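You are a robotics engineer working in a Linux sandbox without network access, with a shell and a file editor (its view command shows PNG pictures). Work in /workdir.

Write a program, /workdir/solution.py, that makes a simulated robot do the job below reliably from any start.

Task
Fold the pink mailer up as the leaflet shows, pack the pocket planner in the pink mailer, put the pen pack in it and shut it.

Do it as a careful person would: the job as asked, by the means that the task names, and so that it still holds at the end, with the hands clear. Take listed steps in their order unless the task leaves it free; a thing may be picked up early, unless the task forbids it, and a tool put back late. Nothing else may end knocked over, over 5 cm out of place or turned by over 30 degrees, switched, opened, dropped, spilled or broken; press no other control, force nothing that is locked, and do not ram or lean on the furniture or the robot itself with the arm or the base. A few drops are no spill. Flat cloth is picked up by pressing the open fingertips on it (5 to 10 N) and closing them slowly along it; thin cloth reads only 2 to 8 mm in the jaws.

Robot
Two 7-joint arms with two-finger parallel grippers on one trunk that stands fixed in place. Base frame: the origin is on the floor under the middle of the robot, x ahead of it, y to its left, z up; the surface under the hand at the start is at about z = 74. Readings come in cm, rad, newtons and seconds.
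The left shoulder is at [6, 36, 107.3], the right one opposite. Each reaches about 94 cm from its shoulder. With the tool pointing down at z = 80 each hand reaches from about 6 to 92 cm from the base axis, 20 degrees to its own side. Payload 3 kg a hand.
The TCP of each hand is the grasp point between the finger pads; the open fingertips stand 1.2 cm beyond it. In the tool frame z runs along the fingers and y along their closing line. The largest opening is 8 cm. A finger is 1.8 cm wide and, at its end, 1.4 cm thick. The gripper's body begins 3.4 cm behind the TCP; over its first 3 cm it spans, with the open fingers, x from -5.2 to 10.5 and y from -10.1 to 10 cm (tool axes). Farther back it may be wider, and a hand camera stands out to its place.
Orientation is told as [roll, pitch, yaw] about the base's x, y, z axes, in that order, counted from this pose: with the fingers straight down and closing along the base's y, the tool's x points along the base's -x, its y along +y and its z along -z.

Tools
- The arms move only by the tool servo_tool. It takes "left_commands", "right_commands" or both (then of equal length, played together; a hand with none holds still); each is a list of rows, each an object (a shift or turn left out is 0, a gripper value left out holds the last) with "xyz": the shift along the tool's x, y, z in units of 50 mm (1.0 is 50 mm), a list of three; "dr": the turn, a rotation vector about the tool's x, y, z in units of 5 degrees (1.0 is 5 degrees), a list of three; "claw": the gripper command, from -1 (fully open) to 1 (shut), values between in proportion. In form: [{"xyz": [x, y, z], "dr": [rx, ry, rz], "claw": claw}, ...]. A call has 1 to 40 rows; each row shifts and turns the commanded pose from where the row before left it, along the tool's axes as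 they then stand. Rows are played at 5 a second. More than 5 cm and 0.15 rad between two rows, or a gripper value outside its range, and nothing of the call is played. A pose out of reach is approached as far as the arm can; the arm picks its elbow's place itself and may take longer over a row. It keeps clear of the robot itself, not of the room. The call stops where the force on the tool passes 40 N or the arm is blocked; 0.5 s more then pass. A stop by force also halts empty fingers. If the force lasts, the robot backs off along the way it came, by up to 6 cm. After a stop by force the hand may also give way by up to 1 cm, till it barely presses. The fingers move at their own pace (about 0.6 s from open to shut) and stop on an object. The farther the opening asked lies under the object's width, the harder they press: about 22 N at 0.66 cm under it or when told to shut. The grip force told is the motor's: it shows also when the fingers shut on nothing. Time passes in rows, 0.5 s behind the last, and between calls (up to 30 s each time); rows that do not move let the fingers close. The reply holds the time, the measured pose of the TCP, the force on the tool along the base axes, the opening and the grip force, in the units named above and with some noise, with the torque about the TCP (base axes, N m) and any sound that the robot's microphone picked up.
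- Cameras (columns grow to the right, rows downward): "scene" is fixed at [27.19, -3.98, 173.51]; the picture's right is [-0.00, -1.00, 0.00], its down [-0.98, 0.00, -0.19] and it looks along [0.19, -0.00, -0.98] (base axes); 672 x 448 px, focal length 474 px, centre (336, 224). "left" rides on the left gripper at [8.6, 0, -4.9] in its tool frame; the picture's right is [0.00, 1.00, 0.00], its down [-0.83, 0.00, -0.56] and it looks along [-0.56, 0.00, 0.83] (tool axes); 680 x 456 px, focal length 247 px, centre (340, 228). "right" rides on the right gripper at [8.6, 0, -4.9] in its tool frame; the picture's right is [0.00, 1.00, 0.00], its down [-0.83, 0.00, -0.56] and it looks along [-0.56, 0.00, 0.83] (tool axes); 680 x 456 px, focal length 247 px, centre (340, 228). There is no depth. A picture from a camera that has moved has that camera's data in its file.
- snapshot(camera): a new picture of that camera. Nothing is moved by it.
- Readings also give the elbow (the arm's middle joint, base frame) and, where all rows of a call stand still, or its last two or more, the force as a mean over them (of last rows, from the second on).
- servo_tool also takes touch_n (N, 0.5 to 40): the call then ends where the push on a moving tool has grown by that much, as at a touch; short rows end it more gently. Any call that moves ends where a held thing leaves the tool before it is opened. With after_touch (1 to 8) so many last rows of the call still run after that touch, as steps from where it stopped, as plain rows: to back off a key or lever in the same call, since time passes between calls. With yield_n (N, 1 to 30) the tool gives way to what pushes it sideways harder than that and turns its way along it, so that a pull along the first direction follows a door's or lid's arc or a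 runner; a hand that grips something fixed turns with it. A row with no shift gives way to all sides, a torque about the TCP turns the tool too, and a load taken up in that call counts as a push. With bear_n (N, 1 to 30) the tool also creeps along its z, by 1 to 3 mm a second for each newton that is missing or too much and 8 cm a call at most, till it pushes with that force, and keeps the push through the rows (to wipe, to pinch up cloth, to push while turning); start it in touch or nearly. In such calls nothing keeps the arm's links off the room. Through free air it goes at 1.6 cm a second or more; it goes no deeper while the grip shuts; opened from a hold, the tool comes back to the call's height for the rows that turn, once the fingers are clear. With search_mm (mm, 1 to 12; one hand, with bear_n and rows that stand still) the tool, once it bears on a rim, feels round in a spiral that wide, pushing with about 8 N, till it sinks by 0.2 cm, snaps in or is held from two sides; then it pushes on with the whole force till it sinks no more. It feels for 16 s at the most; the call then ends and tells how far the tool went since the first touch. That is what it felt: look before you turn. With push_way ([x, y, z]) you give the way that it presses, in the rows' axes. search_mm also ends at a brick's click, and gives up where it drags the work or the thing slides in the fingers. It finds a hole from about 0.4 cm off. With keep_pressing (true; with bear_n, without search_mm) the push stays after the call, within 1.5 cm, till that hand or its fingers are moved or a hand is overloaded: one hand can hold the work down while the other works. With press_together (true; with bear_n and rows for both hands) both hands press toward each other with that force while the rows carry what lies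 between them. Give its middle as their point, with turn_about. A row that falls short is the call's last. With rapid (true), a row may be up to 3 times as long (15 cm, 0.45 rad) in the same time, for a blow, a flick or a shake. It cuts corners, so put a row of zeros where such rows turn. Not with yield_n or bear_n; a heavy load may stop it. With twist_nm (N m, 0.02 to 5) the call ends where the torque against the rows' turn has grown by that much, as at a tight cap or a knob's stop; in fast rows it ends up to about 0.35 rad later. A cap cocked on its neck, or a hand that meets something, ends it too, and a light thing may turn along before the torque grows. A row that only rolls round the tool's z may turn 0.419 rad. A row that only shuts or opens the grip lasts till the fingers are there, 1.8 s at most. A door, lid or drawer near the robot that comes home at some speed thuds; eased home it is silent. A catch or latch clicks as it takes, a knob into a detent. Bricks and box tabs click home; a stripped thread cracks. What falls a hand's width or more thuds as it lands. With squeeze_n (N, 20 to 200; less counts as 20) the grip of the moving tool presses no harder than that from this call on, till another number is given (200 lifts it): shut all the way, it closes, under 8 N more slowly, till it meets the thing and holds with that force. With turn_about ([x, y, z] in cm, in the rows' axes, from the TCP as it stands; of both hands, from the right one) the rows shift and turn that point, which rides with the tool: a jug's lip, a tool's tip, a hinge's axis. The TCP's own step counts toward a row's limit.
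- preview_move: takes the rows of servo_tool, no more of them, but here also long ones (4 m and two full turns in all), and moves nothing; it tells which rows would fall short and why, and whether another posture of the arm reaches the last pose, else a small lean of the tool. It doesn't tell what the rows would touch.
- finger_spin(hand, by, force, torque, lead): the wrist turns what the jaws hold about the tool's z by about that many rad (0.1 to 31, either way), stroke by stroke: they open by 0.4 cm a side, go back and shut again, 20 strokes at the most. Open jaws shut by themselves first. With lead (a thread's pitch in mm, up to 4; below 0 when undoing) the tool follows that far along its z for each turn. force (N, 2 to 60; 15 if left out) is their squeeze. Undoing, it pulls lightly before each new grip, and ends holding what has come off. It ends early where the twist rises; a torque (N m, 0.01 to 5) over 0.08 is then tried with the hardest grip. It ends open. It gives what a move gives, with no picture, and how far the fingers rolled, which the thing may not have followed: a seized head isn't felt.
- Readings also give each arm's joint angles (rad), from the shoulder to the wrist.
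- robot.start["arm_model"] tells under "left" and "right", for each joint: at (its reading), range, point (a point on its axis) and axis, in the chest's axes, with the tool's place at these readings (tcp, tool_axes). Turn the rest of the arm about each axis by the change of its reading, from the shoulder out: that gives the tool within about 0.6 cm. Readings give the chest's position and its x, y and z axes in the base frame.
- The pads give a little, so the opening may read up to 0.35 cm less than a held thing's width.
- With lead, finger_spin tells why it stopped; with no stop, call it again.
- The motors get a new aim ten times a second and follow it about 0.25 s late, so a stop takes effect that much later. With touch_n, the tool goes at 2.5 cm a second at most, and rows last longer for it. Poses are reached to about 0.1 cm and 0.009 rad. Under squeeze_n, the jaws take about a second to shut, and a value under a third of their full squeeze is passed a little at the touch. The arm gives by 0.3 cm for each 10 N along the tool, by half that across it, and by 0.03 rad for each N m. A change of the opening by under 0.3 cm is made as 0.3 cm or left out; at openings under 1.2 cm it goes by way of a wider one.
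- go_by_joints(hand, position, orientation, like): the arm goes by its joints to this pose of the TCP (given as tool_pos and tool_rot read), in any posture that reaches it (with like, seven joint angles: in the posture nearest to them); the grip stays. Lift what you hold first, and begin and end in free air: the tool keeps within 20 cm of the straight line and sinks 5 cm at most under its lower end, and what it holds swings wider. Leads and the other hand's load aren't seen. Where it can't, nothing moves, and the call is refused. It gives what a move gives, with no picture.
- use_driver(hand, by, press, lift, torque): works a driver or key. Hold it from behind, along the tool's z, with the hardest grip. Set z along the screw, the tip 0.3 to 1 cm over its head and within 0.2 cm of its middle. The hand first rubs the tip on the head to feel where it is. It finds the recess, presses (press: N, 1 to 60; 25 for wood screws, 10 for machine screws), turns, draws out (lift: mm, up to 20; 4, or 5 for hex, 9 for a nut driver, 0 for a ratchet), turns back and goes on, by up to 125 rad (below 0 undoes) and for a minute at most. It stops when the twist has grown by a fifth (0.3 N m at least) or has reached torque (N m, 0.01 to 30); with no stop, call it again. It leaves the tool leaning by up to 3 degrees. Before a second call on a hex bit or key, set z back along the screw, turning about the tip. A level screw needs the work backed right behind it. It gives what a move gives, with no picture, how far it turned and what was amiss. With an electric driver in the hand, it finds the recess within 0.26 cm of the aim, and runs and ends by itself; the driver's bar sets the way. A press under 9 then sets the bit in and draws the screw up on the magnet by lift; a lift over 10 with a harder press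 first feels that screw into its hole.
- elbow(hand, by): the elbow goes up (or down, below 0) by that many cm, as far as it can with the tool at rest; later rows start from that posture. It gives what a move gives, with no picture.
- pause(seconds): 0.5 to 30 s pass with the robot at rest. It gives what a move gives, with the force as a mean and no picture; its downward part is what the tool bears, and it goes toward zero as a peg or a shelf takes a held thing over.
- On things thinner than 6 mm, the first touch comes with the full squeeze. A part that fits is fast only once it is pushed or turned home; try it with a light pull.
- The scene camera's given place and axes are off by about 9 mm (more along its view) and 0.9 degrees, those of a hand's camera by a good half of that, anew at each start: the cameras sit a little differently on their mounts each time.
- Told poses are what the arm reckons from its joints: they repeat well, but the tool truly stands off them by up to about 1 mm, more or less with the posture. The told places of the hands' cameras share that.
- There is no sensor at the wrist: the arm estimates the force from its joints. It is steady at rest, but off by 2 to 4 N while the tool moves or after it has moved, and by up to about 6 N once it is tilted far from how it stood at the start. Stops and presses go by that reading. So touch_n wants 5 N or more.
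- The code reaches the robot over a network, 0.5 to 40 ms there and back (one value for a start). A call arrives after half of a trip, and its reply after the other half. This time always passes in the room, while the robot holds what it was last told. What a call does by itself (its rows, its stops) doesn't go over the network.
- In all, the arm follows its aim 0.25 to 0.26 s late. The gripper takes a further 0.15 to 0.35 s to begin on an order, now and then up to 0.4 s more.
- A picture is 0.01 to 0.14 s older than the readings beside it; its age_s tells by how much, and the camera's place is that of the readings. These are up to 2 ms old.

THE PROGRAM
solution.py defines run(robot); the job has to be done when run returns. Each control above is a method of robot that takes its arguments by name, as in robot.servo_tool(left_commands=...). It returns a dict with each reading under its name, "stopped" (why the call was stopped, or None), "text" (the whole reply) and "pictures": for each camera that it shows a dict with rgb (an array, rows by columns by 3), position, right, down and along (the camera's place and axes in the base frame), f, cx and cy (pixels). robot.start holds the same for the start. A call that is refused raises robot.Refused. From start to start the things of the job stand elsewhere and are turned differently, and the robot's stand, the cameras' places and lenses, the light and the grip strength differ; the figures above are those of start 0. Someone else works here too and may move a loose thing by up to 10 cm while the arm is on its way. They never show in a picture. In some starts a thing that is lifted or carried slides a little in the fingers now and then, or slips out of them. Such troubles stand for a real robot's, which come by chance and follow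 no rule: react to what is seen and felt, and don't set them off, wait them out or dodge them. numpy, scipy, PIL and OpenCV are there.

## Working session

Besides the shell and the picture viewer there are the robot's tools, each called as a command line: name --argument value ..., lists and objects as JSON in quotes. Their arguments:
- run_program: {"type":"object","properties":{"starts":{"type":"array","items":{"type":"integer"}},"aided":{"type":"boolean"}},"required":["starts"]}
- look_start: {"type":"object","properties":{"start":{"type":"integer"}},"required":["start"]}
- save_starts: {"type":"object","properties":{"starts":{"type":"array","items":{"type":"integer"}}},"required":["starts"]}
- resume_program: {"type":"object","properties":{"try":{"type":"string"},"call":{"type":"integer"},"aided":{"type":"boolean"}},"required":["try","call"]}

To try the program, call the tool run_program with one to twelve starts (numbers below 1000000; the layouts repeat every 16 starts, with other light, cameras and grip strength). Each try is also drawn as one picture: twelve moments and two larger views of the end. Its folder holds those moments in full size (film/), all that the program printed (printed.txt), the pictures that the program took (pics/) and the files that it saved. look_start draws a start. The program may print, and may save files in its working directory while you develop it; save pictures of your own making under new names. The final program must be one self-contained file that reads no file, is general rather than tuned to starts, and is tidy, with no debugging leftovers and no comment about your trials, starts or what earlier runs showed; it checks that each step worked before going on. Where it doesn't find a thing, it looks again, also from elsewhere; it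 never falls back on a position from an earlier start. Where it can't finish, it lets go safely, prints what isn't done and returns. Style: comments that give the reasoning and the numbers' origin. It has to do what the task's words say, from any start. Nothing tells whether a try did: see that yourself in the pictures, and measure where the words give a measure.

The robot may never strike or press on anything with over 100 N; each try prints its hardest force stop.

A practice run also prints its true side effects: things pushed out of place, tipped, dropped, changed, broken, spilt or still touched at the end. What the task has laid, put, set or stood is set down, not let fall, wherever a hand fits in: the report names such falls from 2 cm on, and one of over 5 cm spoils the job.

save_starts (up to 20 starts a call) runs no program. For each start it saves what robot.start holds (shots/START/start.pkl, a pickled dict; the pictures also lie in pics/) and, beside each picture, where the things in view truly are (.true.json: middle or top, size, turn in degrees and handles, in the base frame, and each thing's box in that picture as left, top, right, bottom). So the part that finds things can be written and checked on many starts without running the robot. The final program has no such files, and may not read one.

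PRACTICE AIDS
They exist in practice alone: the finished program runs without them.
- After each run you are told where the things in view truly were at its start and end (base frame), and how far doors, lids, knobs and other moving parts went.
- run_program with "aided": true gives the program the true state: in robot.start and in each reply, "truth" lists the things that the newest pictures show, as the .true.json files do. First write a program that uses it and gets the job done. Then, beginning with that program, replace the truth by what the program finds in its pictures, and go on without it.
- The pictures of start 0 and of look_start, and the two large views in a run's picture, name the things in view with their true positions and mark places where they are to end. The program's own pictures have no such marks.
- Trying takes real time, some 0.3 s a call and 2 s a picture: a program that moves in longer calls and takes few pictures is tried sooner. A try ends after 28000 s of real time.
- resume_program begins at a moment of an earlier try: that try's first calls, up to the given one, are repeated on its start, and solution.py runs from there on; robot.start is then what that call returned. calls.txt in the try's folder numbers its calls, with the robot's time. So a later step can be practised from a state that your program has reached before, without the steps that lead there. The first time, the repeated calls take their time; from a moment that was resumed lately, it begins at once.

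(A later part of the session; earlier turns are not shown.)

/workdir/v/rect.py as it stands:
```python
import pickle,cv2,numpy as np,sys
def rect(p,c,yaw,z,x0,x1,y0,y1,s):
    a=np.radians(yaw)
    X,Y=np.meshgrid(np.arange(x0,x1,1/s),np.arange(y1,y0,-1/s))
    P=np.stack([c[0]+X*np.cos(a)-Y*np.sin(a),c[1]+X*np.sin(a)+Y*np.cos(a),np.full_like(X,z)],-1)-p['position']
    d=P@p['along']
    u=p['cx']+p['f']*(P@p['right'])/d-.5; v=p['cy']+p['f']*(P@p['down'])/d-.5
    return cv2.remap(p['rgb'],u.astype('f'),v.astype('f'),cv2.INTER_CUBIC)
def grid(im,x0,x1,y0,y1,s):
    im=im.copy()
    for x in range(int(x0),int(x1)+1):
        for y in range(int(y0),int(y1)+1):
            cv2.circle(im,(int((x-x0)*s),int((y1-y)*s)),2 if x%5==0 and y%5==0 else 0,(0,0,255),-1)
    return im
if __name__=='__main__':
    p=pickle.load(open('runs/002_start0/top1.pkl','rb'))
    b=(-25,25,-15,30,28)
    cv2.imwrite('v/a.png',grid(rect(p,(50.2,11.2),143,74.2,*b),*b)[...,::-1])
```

```bash
cd /workdir; cat p/d_arms.py p/e_worker.py
```

```text
# ---------------------------------------------------------------- moving

OWN = {'left': 1, 'right': -1}          # the side that is a hand's own, of the robot and of the mailer
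OTHER = {'left': 'right', 'right': 'left'}
SHOULDER = {'left': V(6, 36, 107.3), 'right': V(6, -36, 107.3)}
ELBOW_OUT = {'left': 58, 'right': -38}  # y of an elbow that is kept out of the other arm's way
ELBOW_LIMIT = -39                       # the room's wall is close on the right: that elbow stays about as far in as its shoulder


def easy_heading(hand, place):
    """The camera's heading at which the last joint is in the middle of its range (a fit to the arm's model)."""
    return 180 - 50 * OWN[hand] + 1.3 * azimuth(place - SHOULDER[hand])


def twist(hand, waypoint):
    return abs(wrap(azimuth(waypoint[1][:, 0]) - easy_heading(hand, waypoint[0])))


def rotation_vector(matrix):
    return Rotation.from_matrix(matrix).as_rotvec(degrees=True)


class Arms:
    """Takes the hands through waypoints and keeps the newest reading."""

    def __init__(self, robot):
        self.robot, self.reading, self.model = robot, robot.start, robot.start['arm_model']
        self.aim = {hand: self.pose(hand) for hand in HANDS}
        self.clicks = 0

    def call(self, tool, **arguments):
        try:
            self.reading = self.reading | getattr(self.robot, tool)(**arguments)
        except self.robot.Refused as refusal:
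            raise Trouble(f'{tool} was refused: {refusal}') from None
        self.clicks += self.reading['text'].count('click')

    def pose(self, hand):
        return V(*self.reading[hand + '_tool_pos']), Rotation.from_euler('xyz', self.reading[hand + '_tool_rot']).as_matrix() @ DOWN

    def tip(self, hand, spot=(0, 0, 0)):
        place, tool = self.pose(hand)
        return place + tool @ (V(*spot) + V(0, 0, TIP))

    def gap(self, hand):
        return self.reading[hand + '_finger_gap']

    def load(self, hand):
        return self.reading[hand + '_wrist_force'][2]

    def pause(self, seconds):
        self.call('pause', seconds=seconds)

    def go(self, ways, step=4., turn=7.4, hold=0, loose=False, **options):
        """Straight through the waypoints, in rows of at most step and turn, and hold more rows at rest.

        Two hands keep pace with each other. A stop is trouble, unless the move is loose."""
        poses, rows = {hand: self.aim[hand] for hand in ways}, []
        for goals in zip(*ways.values()):
            legs = {hand: (place - poses[hand][0], rotation_vector(poses[hand][1].T @ tool), gap)
                    for hand, (place, tool, gap) in zip(ways, goals)}
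            count = int(np.ceil(max(1, *(max(np.linalg.norm(shift) / step, np.linalg.norm(spin) / turn) - 1e-6
                                         for shift, spin, _ in legs.values()))))
            for _ in range(count):
                row = {}
                for hand, (shift, spin, gap) in legs.items():
                    place, tool = poses[hand]
                    row[hand] = {'xyz': list(tool.T @ shift / count / 5), 'dr': list(spin / count / 5)}
                    if gap is not None:
                        row[hand]['claw'] = float(1 - gap / 4)
                    poses[hand] = place + shift / count, tool @ turned(spin / count)
                rows.append((row, dict(poses)))
        rows += [({hand: {} for hand in ways}, poses)] * hold
        for first in range(0, len(rows), 40):
            part = rows[first:first + 40]
            self.call('servo_tool', **{hand + '_commands': [row[hand] for row, _ in part] for hand in ways}, **options)
            self.aim.update(part[-1][1])
            if self.reading['stopped'] or 'out of reach' in self.reading['text']:
                self.aim.update({hand: self.pose(hand) for hand in ways})
                if not loose:
                    raise Trouble(self.reading['stopped'] or 'a pose is out of reach')
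                break

    def move(self, hand, *way, **options):
        self.go({hand: way}, **options)

    def shifted(self, hand, up=0, back=0, gap=None):
        """Waypoint above the present one, or behind it along the fingers."""
        place, tool = self.aim[hand]
        return place + V(0, 0, up) - back * tool[:, 2], tool, gap

    def press(self, hand, at, force):
        """Comes down till the hand bears this force; at(up) is its waypoint so far above where it should touch.

        The arm gives .03 cm to a newton along the fingers and half that across them."""
        self.move(hand, at(.8), hold=3)
        give, free, depth, missing = .015 * (1 + self.aim[hand][1][2, 2] ** 2), self.load(hand), 0, force
        for _ in range(6):
            depth += give * min(missing, 17)
            self.move(hand, at(-depth), step=.3, hold=3)
            missing = force - (self.load(hand) - free)
            if missing < 3:
                return
        raise Trouble(f'the {hand} hand finds nothing to press on')

    def forward(self, hand, joints):
        """TCP, tool axes and elbow at these joint angles."""
        arm, matrix, shift = self.model[hand], V(*self.reading['chest axes']).T, V(*self.reading['chest position'])
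        turns = Rotation.from_rotvec(V(*arm['axis']) * (joints - arm['at'])[:, None]).as_matrix()
        points = []
        for turn, point in zip(turns, V(*arm['point'])):
            points.append(shift + matrix @ point)
            shift, matrix = points[-1] - matrix @ turn @ point, matrix @ turn
        return shift + matrix @ arm['tcp'], matrix @ V(*arm['tool_axes']).T, points[3]

    def posture(self, hand, place, tool, out=False, near=None):
        """Joint angles for a pose, away from their limits: with the elbow upright or out, or close to near."""
        low, high = V(*self.model[hand]['range']).T

        def misfit(joints):
            at, matrix, elbow = self.forward(hand, joints)
            wish = .5 * (joints - near) if near is not None else .04 * (elbow[1] - ELBOW_OUT[hand]) if out else .3 * joints[2]
            return np.r_[2 * (at - place), rotation_vector(matrix @ tool.T), wish, ((2 * joints - low - high) / (high - low)) ** 9,
                         .3 * max(0, ELBOW_LIMIT - elbow[1]), .05 * joints[[0, 2, 4]]]

        # The search starts from an arm that points at the wrist, with the last joint in each third of its range.
        facing = -np.radians(azimuth(place - 20 * tool[:, 2] - SHOULDER[hand]))
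        swing = out * {'left': 1.2, 'right': .5}[hand]
        seeds = [near] if near is not None else [V(facing - swing, .5, swing, 1.9, 0, 1, last) for last in (-2.5, -.8, .9)]
        fits = [least_squares(misfit, np.clip(seed, low + .1, high - .1), bounds=(low + .05, high - .05), max_nfev=40, ftol=1e-4)
                for seed in seeds]
        return min(fits, key=lambda result: result.cost).x

    def by_joints(self, hand, place, tool, joints, loose):
        """Goes into a posture. Where the joints' way would bow over 3.5 cm off the straight line, it is split."""
        start, middle = self.aim[hand][0], (V(*self.reading[hand + '_joint angles']) + joints) / 2
        at, matrix, _ = self.forward(hand, middle)
        line = place - start
        on_line = start + line * np.clip((at - start) @ line / (line @ line + 1), .3, .7)
        if np.linalg.norm(at - on_line) > 3.5 and np.abs(joints - middle).max() > .15:
            self.by_joints(hand, on_line, matrix, self.posture(hand, on_line, matrix, near=middle), loose)
            return self.by_joints(hand, place, tool, joints, loose)
        try:
            self.call('go_by_joints', hand=hand, position=list(place), like=list(joints),
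                      orientation=list(Rotation.from_matrix(tool @ DOWN).as_euler('xyz')))
        except Trouble:     # it wants more room round the robot than rows do
            return self.move(hand, (place, tool, None), loose=loose)
        self.aim[hand] = self.pose(hand) if self.reading['stopped'] else (place, tool)
        if self.reading['stopped']:
            raise Trouble(self.reading['stopped'])

    def travel(self, hand, waypoint, out=False, loose=False):
        """Through free air into a chosen posture, since rows alone let the joints drift into their limits."""
        place, tool, gap = waypoint
        self.by_joints(hand, place, tool, self.posture(hand, place, tool, out), loose)
        if gap is not None and abs(gap - self.gap(hand)) > .2:
            self.move(hand, self.shifted(hand, gap=gap), loose=True)

    def elbow_out(self, hand):
        height = self.forward(hand, self.posture(hand, *self.aim[hand], out=True))[2][2]
        self.call('elbow', hand=hand, by=float(height - self.reading[hand + '_elbow'][2]))


# ---------------------------------------------------------------- looking

MIDDLE = V(0, 4.5, 0)                   # of the flat blank, which lies within 23 cm of this point
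CAMERA = V(8.6, 0, -4.9 - TIP)          # from between the fingertips
GAZE = 24                               # between the fingers and the middle of what the camera sees beside them
WORLD = on_table(0, 0)


def watch(frame, target, heading, tilt, distance):
    """Waypoint for a look at target, from this heading and tilt off the vertical."""
    return frame(target, axes(heading, tilt - GAZE), 8, CAMERA + distance * V(-sin(GAZE), 0, cos(GAZE)))


class Worker(Arms):
    """The arms, with what is known of the cameras, the mailer and the place to work at."""

    def __init__(self, robot):
        super().__init__(robot)
        self.mounts = {hand: np.zeros(6) for hand in HANDS}
        self.state = {}
        self.depth = self.left = None   # the bare table's far end, and the y at which the blank is worked
        self.holder = None              # the hand that grips the front wall

    @property
    def box(self):
        return on_table(self.state['x'], self.state['y'], self.state['yaw'])

    def side(self, hand):
        """The mailer's frame, mirrored so that x points to the hand's side."""
        return self.box.side(OWN[hand])

    def angle(self, panel):
        return self.state.get(panel, 0)

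    def view(self, hand):
        self.call('snapshot', camera=hand)
        blocks = []
        for each in HANDS:
            (place, tool), (fingers, body) = self.pose(each), hand_blocks(self.gap(each))
            blocks += [corners @ tool.T + place for corners in (fingers if each == hand else fingers + body)]
        return View(self.reading['pictures'][hand], self.mounts[hand], blocks)

    def park(self, hand):
        """Up and out to the hand's own side, where it hides nothing."""
        self.travel(hand, WORLD((45, 8 + 38 * OWN[hand], 30), axes(180), 8))

    def over_blank(self, hand, turn, tilt, across=0):
        line = (self.box.point(MIDDLE) - SHOULDER[hand]) * (1, 1, 0)
        middle = SHOULDER[hand] * (1, 1, 0) + line * min(1, 64 / np.linalg.norm(line))      # within easy reach
        heading = easy_heading(hand, middle) + turn
        return watch(WORLD, middle + Rz(heading) @ V(0, across, 0), heading, tilt, 34)

    def lookouts(self, hand):
        """Places to see the mailer from. The raised lid is seen from the side and front, so that the leaflet's pink
        drawings aren't behind it."""
        if self.angle('back') <= 30:
            return [self.over_blank(hand, *shot) for shot in ((0, 24), (50, 35), (-50, 35))]
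        return [watch(self.side(hand), (0, 2, 8), heading, tilt, 36) for heading, tilt in ((-20, 56), (10, 45), (-40, 50))]

    def look(self, *hands, panels=()):
        """Finds the mailer and the angles of these panels again, from one lookout of each hand after another."""
        views = []
        for number in range(3):
            for hand in hands:
                self.travel(hand, self.lookouts(hand)[number], out=self.angle('back') > 30, loose=True)
            views += [self.view(hand) for hand in hands]
            if self.recognise(views, panels):
                return
        raise Trouble('the mailer is not to be seen as it should be')

    def recognise(self, views, panels=()):
        """Fits the mailer where it was, and else where the newest views have most pink."""
        fits = [fit_mailer(views, self.state, panels)]
        for view in views[-2:]:
            if max(agreement for _, agreement in fits) < .8:
                patch = largest_patch((view.shares['pink'] > .5) & view.clear)
                moved = search(view, MAILER, self.state, patch, self.state['yaw'] + np.arange(-60, 61, 10))
                fits.append(fit_mailer(views, moved, panels))
        state, self.agreement = max(fits, key=lambda entry: entry[1])
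        if self.agreement > .68:
            self.state = state
        return self.agreement > .68

    def confirm(self, *hands):
        """A last look from where the hands are, as the mailer may have been moved while they came."""
        state, self.agreement = fit([self.view(hand) for hand in hands], MAILER, self.state, PLACE, (10, 5, 4))
        if self.agreement < .5 or np.abs(MAILER.corners(state) - MAILER.corners(self.state)).max() > 1.2:
            raise Trouble('the mailer has moved')
        if self.angle('back') <= 30:    # such close views are good enough for the flat blank only
            self.state = state

    def find_blank(self):
        """Looks straight down on the table before the robot, then on its parts. Returns the view that shows the blank."""
        for spot in ((55, 10, 0), (55, 25, 0), (50, -2, 0), (65, 12, 0)):
            self.travel('left', watch(WORLD, spot, 180, 8, 40))
            view = self.view('left')
            patch = largest_patch((view.shares['pink'] > .5) & view.clear)
            if patch.sum() > 5000:
                state = fit([view], MAILER, search(view, MAILER, self.state, patch, range(0, 360, 10)), PLACE)[0]
                if overlap(view, MAILER, state, patch) > .85:
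                    self.state = state
                    return view
        raise Trouble('the mailer is not to be found')

    def calibrate(self):
        """Views of the blank tell how the cameras sit on their mounts: as told, they put it up to 1.3 cm off. A step
        sideways shows a mount's turn, and views from different sides show its shift."""
        views = []
        for hand in HANDS:
            for shot in ((0, 24, 14), (0, 24, -14), (50, 35), (0, 52), (-50, 35)):
                self.travel(hand, self.over_blank(hand, *shot))
                views.append(self.view(hand))
            self.park(hand)
        state, agreement = fit(views, MAILER, self.state, PLACE, (20, 10, 5, 4, 4), list(self.mounts.values()))
        if agreement < .82:
            self.mounts = {hand: np.zeros(6) for hand in HANDS}
            raise Trouble('the views of the blank disagree')
        self.state = state

    def find_item(self, item):
        """Looks over the table to the right of the mailer, then round about. What lies inside the mailer doesn't count."""
        for spot in ((56, -28, 0), (48, -16, 0), (66, -16, 0), (44, -36, 0), (68, -36, 0), (66, 2, 0)):
            self.travel('right', watch(WORLD, spot, 210, 15, 34), loose=True)
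            state = spot_item(self.view('right'), item, TABLE + .35)    # on the tray's floor
            if state and (np.abs(self.box.local(item.frame(state).origin)[:2]) > (SIDE, END)).any():
                return state
        raise Trouble(f'the {item.name} is not to be found')
```

```bash
cd /workdir; cat p/g_lid.py p/h_run.py; cat ov4.py dev.py
```

```text
# ---------------------------------------------------------------- wings and tuck

def on_lid(lid, radius, off=0):
    """Point on the lid, off toward its outer face."""
    return V(0, END - radius * sin(lid) + off * cos(lid), RIM + radius * cos(lid) + off * sin(lid))


def on_tuck(lid, tuck, radius, off=0):
    angle = lid + tuck
    return on_lid(lid, LID) + V(0, off * cos(angle) - radius * sin(angle), radius * cos(angle) + off * sin(angle))


def packing_site(bot):
    return on_table(site(bot, 21)[0], 5, PACK_YAW)


def set_for_packing(bot):
    """The box goes nearer to the tray, where the right hand has room on all sides of it."""
    take_hold(bot, 'left')
    bot.park('right')
    carry(bot, packing_site(bot).origin[:2], PACK_YAW)
    let_go(bot)


def find_box(bot, *panels):
    """Looks at the box. If it has been moved off its site, both hands take it between them and slide it back."""
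    def both(frame, out, up=0):
        return {hand: [frame.side(OWN[hand])((SIDE + HALF + out, 0, 4 + up), axes(0, 25), 6, TOE)] for hand in HANDS}

    bot.look(*HANDS, panels=panels)
    goal = packing_site(bot)
    if np.linalg.norm(goal.origin - bot.box.origin) > 3.5 or abs(wrap(bot.state['yaw'] - PACK_YAW)) > 8:
        for hand, way in both(bot.box, 6, 12).items():
            bot.travel(hand, *way, out=True)
        bot.go(both(bot.box, 1.5))
        bot.go(both(bot.box, -.1), step=.5)
        bot.go(both(goal, -.1), step=1, turn=2)
        bot.go(both(goal, 1.5))
        bot.go(both(goal, 6, 12))
        bot.state.update(x=goal.origin[0], y=goal.origin[1], yaw=PACK_YAW)
        bot.look(*HANDS, panels=panels)


def start_wings(bot):
    """Both hands pinch a wing. While one turns its wing in, the other one keeps the lid from giving way."""
    def at(hand, angle, gap=None, out=0):
        tool = Rz(-angle) @ axes(0, 45)
        return bot.side(hand)(V(WING_X + 3.4 * cos(angle), END - 3.4 * sin(angle), 12.3) - out * tool[:, 2], tool, gap)

    find_box(bot, 'lid', *WINGS)
    if min(map(bot.angle, WINGS)) > 45:
        return
    for hand in HANDS:
        bot.travel(hand, at(hand, 0, 4, 10), out=True)
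    bot.confirm(*HANDS)
    bot.go({hand: [at(hand, 0)] for hand in HANDS})
    bot.go({hand: [at(hand, 0, 0)] for hand in HANDS}, hold=3)
    for hand, back in zip(HANDS, (45, 60)):     # the left hand makes room for the right one's turn
        check_board(bot, hand)
        bot.move(hand, *[at(hand, angle) for angle in span(0, 110, 7)])
        bot.pause(3)
        bot.move(hand, *[at(hand, angle) for angle in span(110, back, 7)])
    bot.move('left', *[at('left', angle) for angle in span(45, 60, 7)])
    bot.go({hand: [at(hand, 60, 2.5)] for hand in HANDS}, hold=2, loose=True)
    bot.go({hand: [at(hand, 60, 2.5, 6), at(hand, 30, 2.5, 12)] for hand in HANDS})
    bot.state.update({wing: 60 for wing in WINGS})


def crease_wings(bot):
    """Each hand then closes on its wing and the lid's back, and so bends the wing far enough to stay square."""
    def squeezing(angle):
        radius = np.interp(angle, (80, 100, 120), (3.8, 3.2, 3.8))
        front = END - radius * sin(angle) + HALF * cos(angle) + np.interp(angle, (70, 100), (1.4, 0))
        rear = front + 4.2 if angle <= 100 else np.interp(angle, (100, 115), (6.4, 5.55))
        return V(WING_X + radius * cos(angle) + HALF * sin(angle) + .38, (front + rear) / 2, 11.5), rear - front

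    def both(angles, shift=V(0, 0, 0)):
        return {hand: [bot.side(hand)(place + shift, axes(0, 65), gap) for place, gap in map(squeezing, angles)] for hand in HANDS}

    find_box(bot, 'lid', *WINGS)
    away = both([40], V(8, 0, 4))
    for hand in HANDS:
        bot.travel(hand, away[hand][0], out=True)
    bot.confirm(*HANDS)
    bot.go(both([40, *span(45, 100, 7)]))
    bot.go(both(span(103, 120, 3)), loose=True)
    bot.go(both(span(123, 148, 3)), hold=2, loose=True)
    bot.pause(4)
    bot.go(both(span(144, 70, 4)), loose=True)
    bot.go(away)
    bot.state.update({wing: 88 for wing in WINGS})
    bot.look(*HANDS, panels=['lid', 'tuck', *WINGS])
    for wing in WINGS:
        expect(bot, wing, 78, 110)


WINGS = ('wing', 1), ('wing', -1)


def pinning(bot, up, out=0):
    """The left hand's lower finger edges on top of its side wall. It lies nearly level, so that the wing passes it."""
    return bot.box((SIDE - ROLL / 2 + out, 0, RIM + HALF + up), axes(180, 72, 0), 6.2, TOE)


def pin(bot):
    bot.travel('left', pinning(bot, 9, 9), out=True)
    bot.move('left', pinning(bot, 3))
    bot.press('left', lambda up: pinning(bot, up), 24)


def unpin(bot):
    bot.move('left', pinning(bot, 1.5), pinning(bot, 9, 9), step=2.5)


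def fold_tuck(bot):
    """The right hand pinches the tuck and turns it in, while it takes the lid back. So the lid stays open for packing."""
    def at(lid, tuck, gap=None, out=0):
        return bot.side('right')(on_tuck(lid, tuck, 2.2 + out) + V(1.5, 0, 0), Rx(lid + tuck) @ axes(0), gap)

    find_box(bot, 'lid', 'tuck')
    first = bot.angle('lid'), bot.angle('tuck')
    pin(bot)
    bot.travel('right', at(*first, 4, 8), out=True)
    bot.move('right', at(*first))
    pinch(bot, 'right')
    bot.move('right', *[at(*key) for key in blend([first, (-45, 50), (-90, 118)], 5)])
    bot.pause(3)
    bot.move('right', *[at(*key) for key in blend([(-90, 118), (-52, 68)], 5)])
    bot.move('right', at(-52, 68, 3), hold=2, loose=True)
    bot.move('right', at(-52, 68, 3, 9))
    unpin(bot)
    bot.state.update(lid=-51, tuck=66)
    bot.look(*HANDS, panels=['lid', 'tuck'])
    expect(bot, 'tuck', 50, 85)
    expect(bot, 'lid', -70, -35)


# ---------------------------------------------------------------- packing

class Packing:
    """How one item goes in. The hand is wider than the box, so it takes the item near one end, grip from its middle, and
    holds it in at place with this pitch and roll. The item is let go with its lowest corner just above its ground."""

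    def __init__(self, item, grip, place, pitch, roll, ground):
        self.item, self.place, self.pitch, self.roll, self.ground = item, place, pitch, roll, ground
        self.spot = V(-grip, 0, .5 * sin(pitch) - .1)

    def holding(self, frame, shift=(0, 0, 0), gap=None):
        """The right hand's waypoint that has the item at this frame, shifted in the base's axes."""
        return Frame(frame.origin + shift, frame.matrix)(self.spot, axes(180, self.pitch), gap)

    def is_held(self, bot):
        return abs(bot.gap('right') - self.item.size[1]) < .5 and bot.reading['right_grip_force'] > 5

    def in_hand(self, bot):
        """The item's droop and slide in the fingers, as the hand's own camera sees them."""
        view = bot.view('right')
        if not self.is_held(bot):
            raise Trouble(f'the {self.item.name} is not in the hand')
        matrix = bot.pose('right')[1] @ axes(180, self.pitch).T
        return spot_held(view, Held(self.item, Frame(bot.tip('right') - matrix @ self.spot, matrix), self.spot))

    def is_in(self, bot):
        """Looks down into the box."""
        bot.travel('right', watch(bot.side('right'), (0, 0, 2), -15, 20, 30), out=True)
        state = spot_item(bot.view('right'), self.item, TABLE + self.ground)
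        return state and (np.abs(bot.box.local(self.item.frame(state).origin)[:2]) < (SIDE, END)).all()

    def lying(self, state):
        """The item's frame, turned so that the end to grip is the easier one."""
        if not state:
            raise Trouble(f'the {self.item.name} has moved')
        return min((self.item.frame(state | {'yaw': state['yaw'] + turn}) for turn in (0, 180)),
                   key=lambda frame: twist('right', self.holding(frame)))

    def pick_up(self, bot):
        """Returns where the item lay. It is seen again from close above, as it may have been moved while the hand came."""
        lying = self.lying(bot.find_item(self.item))
        bot.travel('right', self.holding(lying, (0, 0, 12), min(8, self.item.size[1] + 2.4)))
        for number in range(4):
            before, lying = lying, self.lying(spot_item(bot.view('right'), self.item, TABLE + .35))
            if number and np.linalg.norm(lying.origin - before.origin) < .6:
                break
            bot.move('right', self.holding(lying, (0, 0, 5)))
        bot.move('right', self.holding(lying, (0, 0, 2.5)))
        bot.move('right', self.holding(lying), step=.4, touch_n=8)
        bot.move('right', self.holding(lying, gap=0), hold=4)
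        return lying

    def put_back(self, bot, lying):
        """Lays a badly held item down where it lay. If it droops, it is stood on its far end and swung down about that."""
        def tilted(droop, up):
            corner = V(self.item.size[0] / 2, 0, -self.item.size[2] / 2)
            grip = lying.child(corner, Ry(droop)).point(self.spot - corner)
            return self.holding(lying, grip - lying.point(self.spot) + V(0, 0, up))

        bot.move('right', bot.shifted('right', up=max(0, TABLE + 17 - bot.tip('right')[2])), loose=True)
        bot.move('right', self.holding(lying, (0, 0, 15)), loose=True)
        droop = np.clip(self.in_hand(bot)['droop'], 0, 80)
        bot.move('right', tilted(droop, 2), loose=True)
        bot.move('right', *[tilted(angle, .15) for angle in span(droop, 0, 5)], step=.8, loose=True)

    def __call__(self, bot):
        find_box(bot, 'lid')
        if self.is_in(bot):
            return
        lying = self.pick_up(bot)
        try:
            self.put_in(bot, lying)
        except Trouble:
            if self.is_held(bot):
                self.put_back(bot, lying)
            raise
        if not self.is_in(bot):
            raise Trouble(f'the {self.item.name} does not lie in the box')

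    def put_in(self, bot, lying):
        def above(x, y, up, gap=None):
            return self.holding(bot.box.child(self.place, Ry(self.pitch) @ Rx(self.roll)), bot.box.matrix @ (x, y, up), gap)

        if not self.is_held(bot):
            raise Trouble(f'the {self.item.name} is not in the hand')
        # It comes over the box's front corner, as the palm would meet the wing from the side.
        bot.move('right', self.holding(lying, (0, 0, 2)), self.holding(lying, (0, 0, 10)), above(-19, -5, 9), step=2.5)
        bot.look('left', panels=['lid'])
        held = self.in_hand(bot)
        if abs(held['droop']) > 20 or abs(held['x']) > 1.2 or abs(held['z']) > .6:
            raise Trouble(f'the {self.item.name} has slid in the fingers')
        # The floor turns a slight droop back as the item comes down on it.
        x, up = -held['x'], 8 + 9 * sin(max(0, held['droop']))
        bot.move('right', above(-17, -5, up), above(x - 1, -4, up), above(x, 0, up), above(x, 0, 5), step=2.5)
        bot.move('right', above(x, 0, 2), above(x, 0, 0), step=.8)
        bot.move('right', above(x, 0, 0, self.item.size[1] + .7), hold=4, loose=True)
        bot.move('right', above(x, 0, 3), above(x - 2, 0, 14), step=2)


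# ---------------------------------------------------------------- shutting

def raise_lid(bot):
    """A finger behind the lid bends it forward, so that it rests leaning a little over the box."""
    def at(lid, up=0):
        place = on_lid(lid, 8.28, HALF) if lid > 0 else on_lid(lid, LID) + V(0, HALF, -np.interp(lid, (-50, 0), (1.2, 2.2)))
        return bot.side('right')(place + V(3, 0, up), axes(-90, np.interp(lid, (-30, -10), (-12, 0))), 0, -TOE)

    find_box(bot, 'lid', 'tuck')
    first = bot.angle('lid') - 17
    pin(bot)
    bot.travel('right', at(first, 12), out=True)
    bot.move('right', *[at(lid) for lid in span(first, 62, 7.5)])
    bot.pause(3)
    bot.move('right', *[at(lid) for lid in span(62, 10, 7.5)], at(10, 7), bot.side('right')((8, -8, 22), axes(-90)))
    unpin(bot)
    bot.state['lid'] = 22
    bot.look(*HANDS, panels=['lid', 'tuck'])
    expect(bot, 'lid', 3, 50)


def shut(bot):
    """The right hand comes down astride lid and tuck. Its front finger bends the tuck under and steers it in behind the
    front wall; its rear finger then presses the lid home. The left hand backs the box against the push."""
    def backing(out, up=0):
        return bot.box((2.6, END + HALF + out, 5.1 + up), axes(90, 38), 8, TOE)

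    def steering(lid, tuck, up=0):
        place = on_tuck(lid, tuck, np.interp(tuck, (90, 115), (4, 3.2)) if lid < 55 else 3.2, HALF)
        below = (on_lid(lid, 0, HALF) - place) @ V(0, cos(lid), sin(lid))
        tilt = max(4, np.degrees(np.arcsin(min(1, below / gap))) - lid)     # keeps the rear finger above the lid
        return bot.side('right')(place + V(2.5, 0, up), Rx(tilt) @ axes(0), gap, V(0, gap / 2, 0))

    def pressing(lid, radius, up=0):
        tool = Rx(np.interp(lid, (68, 80), (3, 0))) @ axes(0)
        return bot.side('right')(on_lid(lid, radius, HALF) + V(2.5, 0, up), tool, None, V(0, -gap / 2, 0))

    find_box(bot, 'lid', 'tuck')
    gap, lid, tuck = 5.5, bot.angle('lid'), bot.angle('tuck')
    bot.travel('left', backing(4, 12), out=True)
    bot.move('left', backing(1.5))
    bot.move('left', backing(0), step=.6)
    if lid > 66 and tuck > 80:      # the tuck is in already
        bot.travel('right', pressing(lid, 8.6, 8)[:2] + (gap,), out=True)
        bot.move('right', pressing(lid, 8.6, 1))
    else:
        bot.travel('right', steering(lid, tuck, 8), out=True)
        bot.move('right', steering(lid, tuck, 2))
        keys = [(lid, tuck - 6), (lid, tuck), *[(max(lid, angle), bend) for angle, bend in ((36, 80), (40, 90), (45, 105), (52, 117))]]
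        bot.move('right', *[steering(*key) for key in blend(keys, 4)], hold=2)
        bot.move('right', *[steering(*key) for key in blend([(52, 117), (62, 115), (68, 107)], 2)])
        bot.move('right', pressing(68, 5.5), pressing(72, 8.6), step=1, turn=4.6)
    bot.move('right', *[pressing(angle, 8.6) for angle in span(max(74, min(lid, 86)), 92, 3)], hold=2)
    bot.pause(5)
    bot.move('right', pressing(90, 8.6, 1), pressing(90, 8.6, 2), pressing(90, 14, 12))
    bot.move('left', backing(2), backing(4, 10))
    bot.state.update(lid=90, tuck=90)
    bot.look(*HANDS, panels=['lid', 'tuck'])
    expect(bot, 'lid', 86, 100)
    expect(bot, 'tuck', 80, 135)


# ---------------------------------------------------------------- the job

STEPS = [('finding the things', survey), ('raising the front wall', raise_front), ('raising the back wall', raise_back),
         ('creasing the walls', crease_walls),
         ('folding the left back ear', fold_ear, 'left', 1), ('folding the left front ear', fold_ear, 'left', -1),
         ('folding the right back ear', fold_ear, 'right', 1), ('folding the right front ear', fold_ear, 'right', -1),
         ('folding the left side wall', roll_side, 'left'), ('folding the right side wall', roll_side, 'right'),
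         ('setting the box by the tray', set_for_packing),
         ('bending the wings', start_wings), ('creasing the wings', crease_wings), ('folding the tuck', fold_tuck),
         ('packing the pocket planner', Packing(PLANNER, 3.8, (0, .45, 3.05), 17, 8, BOARD)),
         ('packing the pen pack', Packing(PENS, 3.3, (.3, .8, 3.6), 0, 13.5, BOARD + PLANNER.size[2])),
         ('raising the lid', raise_lid), ('shutting the lid', shut)]


def stand_back(bot):
    """Lets go of everything and draws both hands out along their fingers."""
    bot.holder = None
    for hand in HANDS:
        if bot.tip(hand)[2] < TABLE + 23:
            bot.move(hand, bot.shifted(hand, gap=min(8, bot.gap(hand) + 2)), hold=1, loose=True)
            bot.move(hand, bot.shifted(hand, back=7), step=1.5, loose=True)
            bot.move(hand, bot.shifted(hand, up=max(0, TABLE + 25 - bot.tip(hand)[2])), step=2.5, loose=True)


def run(robot):
    bot = Worker(robot)
    for number, (name, step, *arguments) in enumerate(STEPS):
        for _ in range(4):
            try:
                step(bot, *arguments)
                break
            except Trouble as trouble:
                print(f'Trouble while {name}: {trouble}.')
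                stand_back(bot)
        else:
            print('Not done:', ', '.join(left[0] for left in STEPS[number:]) + '.')
            return
    for hand in HANDS:
        bot.park(hand)
    print('The mailer is folded, packed and shut.')
"""ov4.py RUN n n: views with the 'other' mask and the true items"""
exec(open('rect.py').read())
d=glob.glob('runs/%s*'%sys.argv[1])[0]; ims=[]
for n in sys.argv[2:]:
    D,v=load(d+'/view%03d.pkl'%int(n)); im=v.picture['rgb'].copy()
    cv2.drawContours(im,cv2.findContours(((v.shares['other']>.5)&v.clear).astype(np.uint8),cv2.RETR_LIST,1)[0],-1,(255,0,0),1)
    cv2.drawContours(im,cv2.findContours((~v.clear).astype(np.uint8),cv2.RETR_LIST,1)[0],-1,(255,255,0),1)
    for it in (PLANNER,PENS):
        t=D['T'].get(it.name)
        if t:
            P=v.project(it.corners(dict(zip('xyz',t['centre']),yaw=t['yaw'])))
            for f in it.faces: cv2.polylines(im,[P[f].astype(np.int32)],True,(0,0,255),1)
    cv2.putText(im,n,(5,20),0,.7,(255,255,0),2); ims.append(im)
while len(ims)%2: ims.append(0*ims[0])
cv2.imwrite('v/a.png',np.vstack([np.hstack(ims[i:i+2]) for i in range(0,len(ims),2)])[...,::-1])


# ---- development hooks
import pickle, time
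np.set_printoptions(precision=2, suppress=True, linewidth=200)
KEY = {'front wall': 'front', 'back wall': 'back', 'lid': 'lid', 'tuck flap': 'tuck'}
for _s, _n in ((1, 'right'), (-1, 'left')):
    KEY.update({f'{_n} {a}': (b, _s) for a, b in (('front ear', 'front ear'), ('back ear', 'back ear'), ('outer wall', 'outer'), ('wall top', 'top'), ('inner wall', 'inner'), ('lid wing', 'wing'))})
def short(k): return k[0].upper() if isinstance(k, str) else {'front ear': 'f', 'back ear': 'b', 'outer': 'O', 'top': 'T', 'inner': 'I', 'wing': 'W'}[k[0]] + '+-'[k[1] < 0]
Plain = Worker
class Worker(Plain):
    def __init__(s, robot):
        if 'arm_model' not in robot.start: robot.start['arm_model'] = pickle.load(open('/workdir/shots/1/start.pkl', 'rb'))['arm_model']
        super().__init__(robot); s.T = {}; s.n = 0; s.note(); s.step = ''; s.was = {}; globals()['BOT'] = s
    def note(s):
        for t in s.reading.get('truth') or []:
            o = s.T.get(t['name']); s.T[t['name']] = t
            if o and t['name'] in ('pocket planner', 'pen pack') and not .5 < s.gap('right') < 6.4 and np.linalg.norm(V(*o['centre']) - t['centre']) > .5: print('  MOVED', s.n, t['name'], o['centre'], t['centre'])
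    def call(s, tool, **a):
        try: super().call(tool, **a)
        except Trouble as e: print('  REFUSED', s.n, e, *[V(*v) if isinstance(v, list) and tool != 'servo_tool' else '' for v in a.values()], V(*s.reading[a.get('hand', 'left') + '_joint angles'])); raise
        s.n += 1; s.note(); r = s.reading
        notes = [l[:130] for l in r['text'].split('\n') if l and not any(k in l.split(':')[0] for k in ('time_s', 'tool_pos', 'tool_rot', 'wrist_force', 'mean force', 'torque', 'finger_gap', 'grip_force', 'joint angles', 'elbow', 'chest', 'joints allow', 'stops so far', 'stopped in'))] if tool != 'snapshot' else []
        if r['stopped'] and not ('left the tool' in r['stopped'] and 'side wall' in s.step): notes.append('STOP ' + r['stopped'][:90])
        if notes: print('  NOTE', s.n, *notes)
        if VERBOSE and any(v in s.step for v in VERBOSE) and tool == 'servo_tool' and s.T: s.tell()
    def true(s):
        if 'pink mailer' not in s.T: return None
        m = s.T['pink mailer']; st = {'x': m['centre'][0], 'y': m['centre'][1], 'yaw': m['yaw']}
        P = [t for n, t in s.T.items() if 'axis' in t and n[12:] in ('front wall', 'back wall', 'left outer wall', 'right outer wall')]
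        if P: st['yaw'] += np.clip(np.mean([(azimuth(t['axis']) - m['yaw'] + 45) % 90 - 45 for t in P]), -.5, .5)
        return st | {KEY[n[12:]]: t['now'] for n, t in s.T.items() if n[12:] in KEY}
    def changes(s):
        t = s.true(); out = ' '.join('%s=%.0f' % (short(k), v) for k, v in t.items() if k in KEY.values() and abs(v - s.was.get(k, 0)) > 2.5)
        s.was.update({k: v for k, v in t.items() if abs(v - s.was.get(k, 0)) > 2.5}); return out
    def tell(s):
        f = lambda v, d=1: '[' + ' '.join('%.*f' % (d, x) for x in v) + ']'; m = s.T['pink mailer']
        print('   #%d' % s.n, *['%s%s F%s g%.2f' % (h[0].upper(), f(s.box.local(s.tip(h))), f(s.box.matrix.T @ s.reading[h + '_wrist_force'], 0), s.gap(h)) for h in HANDS], 'M%s %.0f t%s' % (f(s.box.local(m['centre'])), wrap(m['yaw'] - s.state['yaw']), m['tilt']), s.changes(), *s.items())
    def items(s):
        n = s.step[12:]
        if n not in s.T: return []
        t = s.T[n]; p, R = s.pose('right'); return ['I', s.box.local(t['centre']).round(1), '%.0f t%s' % (wrap(2 * (t['yaw'] - s.state['yaw'])) / 2, t['tilt']), 'hand', (R.T @ (t['centre'] - p)).round(1)]
    def view(s, hand):
        v = super().view(hand)
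        if s.T: pickle.dump(dict(picture=v.picture | {'rgb': cv2.imencode('.png', v.picture['rgb'])[1]}, clear=np.packbits(v.clear), hand=hand, mount=s.mounts[hand].copy(), truth=s.true(), T=s.T, prior=dict(s.state), step=s.step, n=s.n), open('view%03d.pkl' % s.n, 'wb'))
        v.n = s.n; return v
    def recognise(s, views, panels=()):
        prior = dict(s.state); ok = super().recognise(views, panels); t = s.true()
        if t:
            pickle.dump(dict(views=[v.n for v in views], panels=list(panels), prior=prior, truth=t, step=s.step), open('look%03d.pkl' % s.n, 'wb'))
            e = V(s.state['x'] - t['x'], s.state['y'] - t['y'], wrap(s.state['yaw'] - t['yaw']) / 5); bad = ['%s %.0f/%.0f' % (short(k), s.angle(k), t.get(k, 0)) for k in panels if abs(s.angle(k) - t.get(k, 0)) > 4]
            if not QUIET and (not ok or np.abs(e).max() > .25 or bad): print('  look', s.n, ok, e, *bad)
            if TRUTH == 1 or TRUTH == 2 and (not ok or np.abs(e).max() > .6 or any(abs(s.angle(k) - t.get(k, 0)) > 9 for k in panels)):
                if TRUTH == 2: print('  OVERRIDE', s.n, ok, '%.2f' % s.agreement, e, *bad)
                s.state.update({k: t[k] for k in ('x', 'y', 'yaw', *panels) if k in t}); return True
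        return ok
    def confirm(s, *hands):
        try: super().confirm(*hands)
        finally:
            t = s.true()
            if t:
                e = V(s.state['x'] - t['x'], s.state['y'] - t['y'], wrap(s.state['yaw'] - t['yaw']) / 5)
                if s.agreement < .62 or not QUIET and np.abs(e).max() > .25: print('  confirm', s.n, '%.2f' % s.agreement, e)
                if TRUTH == 1: s.state.update({k: t[k] for k in ('x', 'y', 'yaw')})
_held, _item = spot_held, spot_item
def spot_held(view, held):
    st = _held(view, held); t = BOT.T.get(held.name)
    print('  held', BOT.n, *['%s %.1f' % kv for kv in st.items()], *(['err', (held.meant.matrix.T @ (held.frame(st).origin - t['centre'])).round(1)] if t else [])); return st
def spot_item(view, item, ground):
    st = _item(view, item, ground); t = BOT.T.get(item.name)
    print('  item', BOT.n, item.name, *([(V(st['x'], st['y'], st['z']) - t['centre']).round(1), '%.0f' % (wrap(2 * (st['yaw'] - t['yaw'])) / 2)] if st and t else [st])); return st
def traced(name, step):
    def go(bot, *a):
        bot.step = name; n = bot.n + 1
        try: step(bot, *a)
        finally:
            print('%s #%d-%d' % (name, n, bot.n), bot.changes() if bot.T else '', *(['depth', bot.depth, bot.left, bot.mounts['left'], bot.mounts['right']] if step is survey else []))
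            if 'packing' in name and bot.T: print('  ', *['%s %s %.0f t%s' % (n, bot.box.local(bot.T[n]['centre']), wrap(2 * (bot.T[n]['yaw'] - bot.state['yaw'])) / 2, bot.T[n]['tilt']) for n in ('pocket planner', 'pen pack') if n in bot.T])
            pickle.dump({k: getattr(bot, k) for k in ('state', 'mounts', 'depth', 'left', 'holder', 'aim')}, open('bot%03d.pkl' % bot.n, 'wb'))
    return go
ALL = [(n, traced(n, f), *a) for n, f, *a in STEPS]
_run, _print = run, print
def print(*a):
    with open('trace.txt', 'a') as f: _print(*a, file=f)
    if str(a[0]).startswith(('Trouble', 'Not done', 'The mailer', '  OVERRIDE')): _print(*[str(x)[:110] for x in a])
def run(robot):
    import glob, re, os
    global STEPS
    first, t = 0, robot.start['time_s']
    if t > 1:
        for d in sorted(glob.glob('/workdir/runs/*'))[::-1]:
            for f in glob.glob(d + '/bot*.pkl'):
                n = int(f[-7:-4]); L = [l.split() for l in open(d + '/calls.txt') if l.split()[0] == str(n)] if os.path.exists(d + '/calls.txt') else []
                if L and abs(float(L[0][1]) - t) < .11:
                    old = pickle.load(open(f, 'rb'))
                    if all(np.linalg.norm(old['aim'][h][0] - robot.start[h + '_tool_pos']) < 2 for h in HANDS): break
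            else: continue
            break
        else: raise SystemError('no saved state')
        lines = open(d + ('/trace.txt' if os.path.exists(d + '/trace.txt') else '/printed.txt')).read().split('\n')
        i = [k for k, l in enumerate(lines) if re.match(r'\w.* #\d+-%d( |$)' % n, l)][0]
        name = lines[i].split(' #')[0]; again = any(l.startswith('Trouble while ' + name) for l in lines[i + 1:i + 3])
        first = [x[0] for x in ALL].index(name) + (not again) if FIRST is None else FIRST
        _init = Worker.__init__
        def _again(s, robot): _init(s, robot); s.__dict__.update(old); s.n = n
        Worker.__init__ = _again; print('resumed', f, first)
    STEPS = ALL[first:first + COUNT if COUNT else LAST]
    if COUNT or LAST:
        def once(bot, *a): raise SystemError('end')
        STEPS.append(('end', once))
    try: _run(robot)
    except SystemError: pass
if ONCE:
    def stand_back(bot): raise SystemError('first trouble')
```

```bash
cd /workdir; cat rect.py | head -30; cat runs/101*/trace.txt | tail -40; python ov4.py 101 380 383 385 387
```

```text
import pickle,glob,sys
exec(''.join(open(f).read() for f in sorted(glob.glob('/workdir/p/*.py'))))
def load(f):
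    d=pickle.load(open(f,'rb')); p=dict(d['picture']); p['rgb']=cv2.imdecode(p['rgb'],1)
    v=View(p,d['mount'],[]); v.clear=np.unpackbits(d['clear'])[:v.clear.size].reshape(v.clear.shape)>0; return d,v
   #350 L[8.2 -0.0 7.8] F[4 -2 1] g6.16 R[-18.1 -4.6 27.5] F[-1 1 1] g7.96 M[-0.1 -0.2 0.1] 0 t0 
   #351 L[8.1 0.0 7.0] F[3 -2 12] g6.16 R[-18.1 -4.6 27.5] F[-1 1 1] g7.96 M[-0.1 -0.2 0.1] 0 t0 
   #352 L[8.1 -0.0 7.0] F[4 -2 18] g6.16 R[-18.1 -4.5 27.5] F[-1 1 1] g7.96 M[-0.1 -0.2 0.1] 0 t0 
   #353 L[8.1 0.0 7.0] F[3 -2 21] g6.16 R[-18.1 -4.5 27.5] F[-1 1 1] g7.96 M[-0.1 -0.2 0.2] 0 t0 
   #354 L[8.1 0.0 7.0] F[4 -2 21] g6.16 R[-18.1 -4.5 27.5] F[-1 1 1] g7.96 M[-0.1 -0.2 0.2] 0 t0 
   #355 L[8.0 0.0 7.0] F[4 -2 25] g6.16 R[-18.1 -4.5 27.5] F[-1 1 1] g7.96 M[-0.1 -0.2 0.1] 0 t0 
   #357 L[8.0 0.0 7.0] F[3 -1 24] g6.16 R[-1.5 4.6 26.8] F[-0 1 0] g3.98 M[-0.1 -0.2 0.1] 0 t0 
   #358 L[8.0 0.0 7.0] F[3 0 22] g6.16 R[-1.5 5.0 18.7] F[-0 1 1] g3.98 M[-0.1 -0.2 0.1] 0 t0 
   #359 L[8.0 0.0 7.0] F[4 0 23] g6.16 R[-1.5 5.0 18.8] F[-0 0 1] g0.27 M[-0.1 -0.2 0.1] 0 t0 
   #360 L[8.0 0.0 7.0] F[3 -1 23] g6.16 R[-1.5 15.0 8.1] F[2 1 4] g0.27 M[-0.1 -0.1 0.1] -1 t0 T=117 L=-88
   #362 L[8.0 0.0 7.0] F[2 -0 22] g6.16 R[-1.5 13.0 14.6] F[1 2 1] g0.27 M[-0.1 -0.2 0.2] 0 t0 T=68 L=-51
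   #363 L[8.0 0.0 7.0] F[2 -0 23] g6.16 R[-1.5 13.0 14.7] F[1 1 1] g2.96 M[-0.1 -0.2 0.1] 0 t0 
   #364 L[8.0 0.0 7.0] F[2 -0 23] g6.16 R[-1.5 10.6 23.3] F[-0 2 0] g2.96 M[-0.1 -0.2 0.1] 0 t0 
   #365 L[17.2 0.0 16.0] F[3 -1 1] g6.16 R[-1.5 10.6 23.3] F[-0 1 0] g2.96 M[-0.1 -0.2 0.1] 0 t0 
   #367 L[18.1 -4.6 27.5] F[-1 0 1] g7.96 R[-1.5 10.6 23.3] F[1 1 0] g2.96 M[-0.1 -0.2 0.1] 0 t0 
   #369 L[18.1 -4.6 27.5] F[0 1 0] g7.96 R[-18.1 -4.6 27.5] F[1 1 2] g8.00 M[-0.1 -0.2 0.1] 0 t0 
folding the tuck #343-371 b+=90
  item 377 pocket planner None
  item 380 pocket planner [ 0.1  0.4 -0. ] -0
  item 383 pocket planner [ 0.   0.5 -0. ] -0
   #384 L[18.1 -4.6 27.5] F[1 1 -0] g7.96 R[-31.4 10.8 6.3] F[0 1 1] g8.00 M[-0.1 -0.2 0.1] 0 t0 f+=90 I [-28.7   8.9   1.2] -32 t0 hand [-1.7 -0.2  7.1]
  item 385 pocket planner [ 0.9  1.8 -0. ] -0
   #386 L[18.1 -4.6 27.5] F[0 -1 -1] g7.96 R[-30.1 10.0 6.2] F[-0 0 1] g8.00 M[-0.1 -0.2 0.1] 0 t0  I [-28.7   8.9   1.2] -32 t0 hand [-0.3 -0.2  6.5]
  item 387 pocket planner [ 0.   0.5 -0. ] -0
   #388 L[18.1 -4.6 27.5] F[0 -1 -1] g7.96 R[-31.3 10.8 6.3] F[1 -0 1] g8.00 M[-0.1 -0.2 0.1] 0 t0  I [-28.7   8.9   1.2] -32 t0 hand [-1.7 -0.3  7. ]
  item 389 pocket planner [ 0.8  1.8 -0. ] -0
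   #390 L[18.1 -4.6 27.5] F[-0 -0 -1] g7.96 R[-30.2 10.1 6.2] F[-0 1 1] g8.00 M[-0.1 -0.2 0.1] 0 t0  I [-28.7   8.9   1.2] -32 t0 hand [-0.4 -0.2  6.6]
   #391 L[18.1 -4.6 27.5] F[2 -0 0] g7.96 R[-30.2 10.0 3.7] F[1 1 2] g8.00 M[-0.1 -0.2 0.1] 0 t0  I [-28.7   8.9   1.2] -32 t0 hand [-1.1 -0.2  4.2]
   #392 L[18.1 -4.6 27.5] F[1 -0 0] g7.96 R[-30.1 10.1 1.3] F[0 1 2] g8.00 M[-0.1 -0.2 0.1] 0 t0  I [-28.7   8.9   1.2] -32 t0 hand [-1.7 -0.3  1.8]
   #393 L[18.1 -4.6 27.5] F[1 -0 0] g7.96 R[-30.1 10.1 1.3] F[0 1 2] g5.54 M[-0.1 -0.2 0.1] 0 t0  I [-28.5   9.    1.2] -33 t0 hand [-1.8 -0.1  1.9]
   #394 L[18.1 -4.6 27.5] F[1 -0 -0] g7.96 R[-22.6 -4.5 13.2] F[-0 2 0] g5.54 M[-0.1 -0.2 0.1] 0 t0  I [-20.9  -4.6  12.6] -1 t18 hand [-1.8 -0.   1.8]
  held 397 droop 36.0 x 0.0 z 0.0 err [ 1.2  0.1 -2.2]
   #398 L[18.3 -4.6 27.5] F[2 -0 0] g7.96 R[-22.4 -4.7 17.0] F[-0 0 0] g5.54 M[0.1 -0.2 0.1] 0 t0 b-=90 I [-20.6  -4.7  16.4] -1 t18 hand [-1.8 -0.   1.9]
   #399 L[18.2 -4.6 27.5] F[2 -0 -0] g7.96 R[-30.0 9.9 16.2] F[1 -0 1] g5.54 M[0.1 -0.2 0.1] 0 t0  I [-28.4   8.8  16.2] -33 t0 hand [-1.8 -0.   1.8]
  held 400 droop -20.0 x 0.0 z 0.0 err [1.7 0.  1.3]
   #401 L[18.3 -4.6 27.5] F[1 -0 0] g7.96 R[-29.9 9.9 3.3] F[1 -1 0] g5.54 M[0.1 -0.2 0.1] 0 t0  I [-28.3   8.9   3.2] -33 t0 hand [-1.8 -0.   1.8]
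   #402 L[18.3 -4.6 27.5] F[1 -1 -0] g7.96 R[-29.9 10.0 1.4] F[1 1 -0] g5.54 M[0.1 -0.2 0.1] 0 t0  I [-28.3   8.8   1.4] -33 t0 hand [-1.9 -0.1  1.8]
packing the pocket planner #372-402 
   pocket planner [-28.31   8.83   1.4 ] -33 t0 pen pack [-33.94   0.59   1.2 ] -37 t0
Trouble while packing the pocket planner: the pocket planner has slid in the fingers.
```

View /workdir/v/a.png

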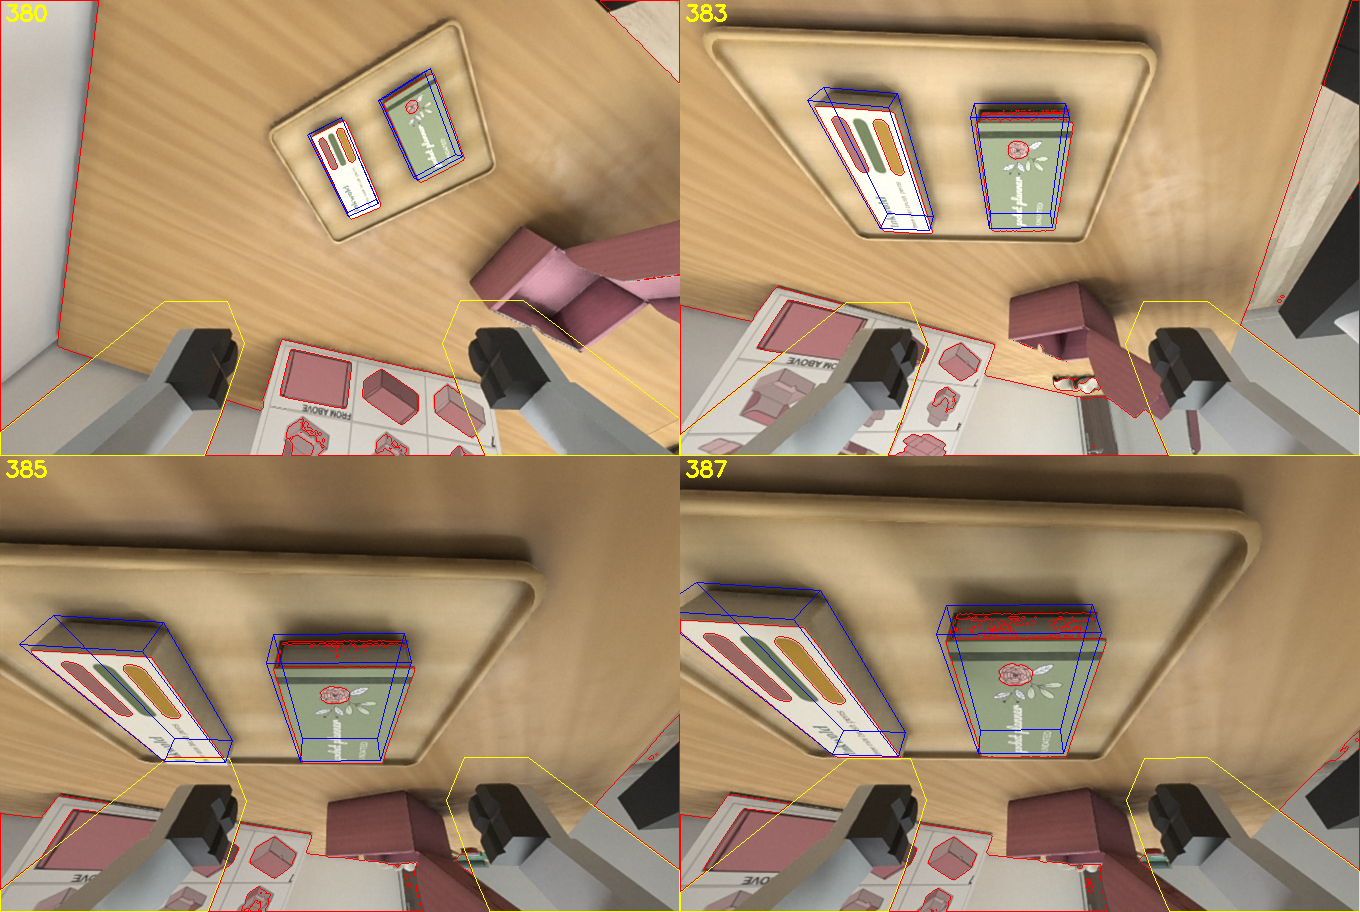

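```bash
cd /workdir; ls runs/101*/view*; python ov4.py 101 396 397 400 377
```

```text
runs/101_start98/view345.pkl
runs/101_start98/view346.pkl
runs/101_start98/view370.pkl
runs/101_start98/view371.pkl
runs/101_start98/view374.pkl
runs/101_start98/view375.pkl
runs/101_start98/view377.pkl
runs/101_start98/view380.pkl
runs/101_start98/view383.pkl
runs/101_start98/view385.pkl
runs/101_start98/view387.pkl
runs/101_start98/view389.pkl
runs/101_start98/view396.pkl
runs/101_start98/view397.pkl
runs/101_start98/view400.pkl
```

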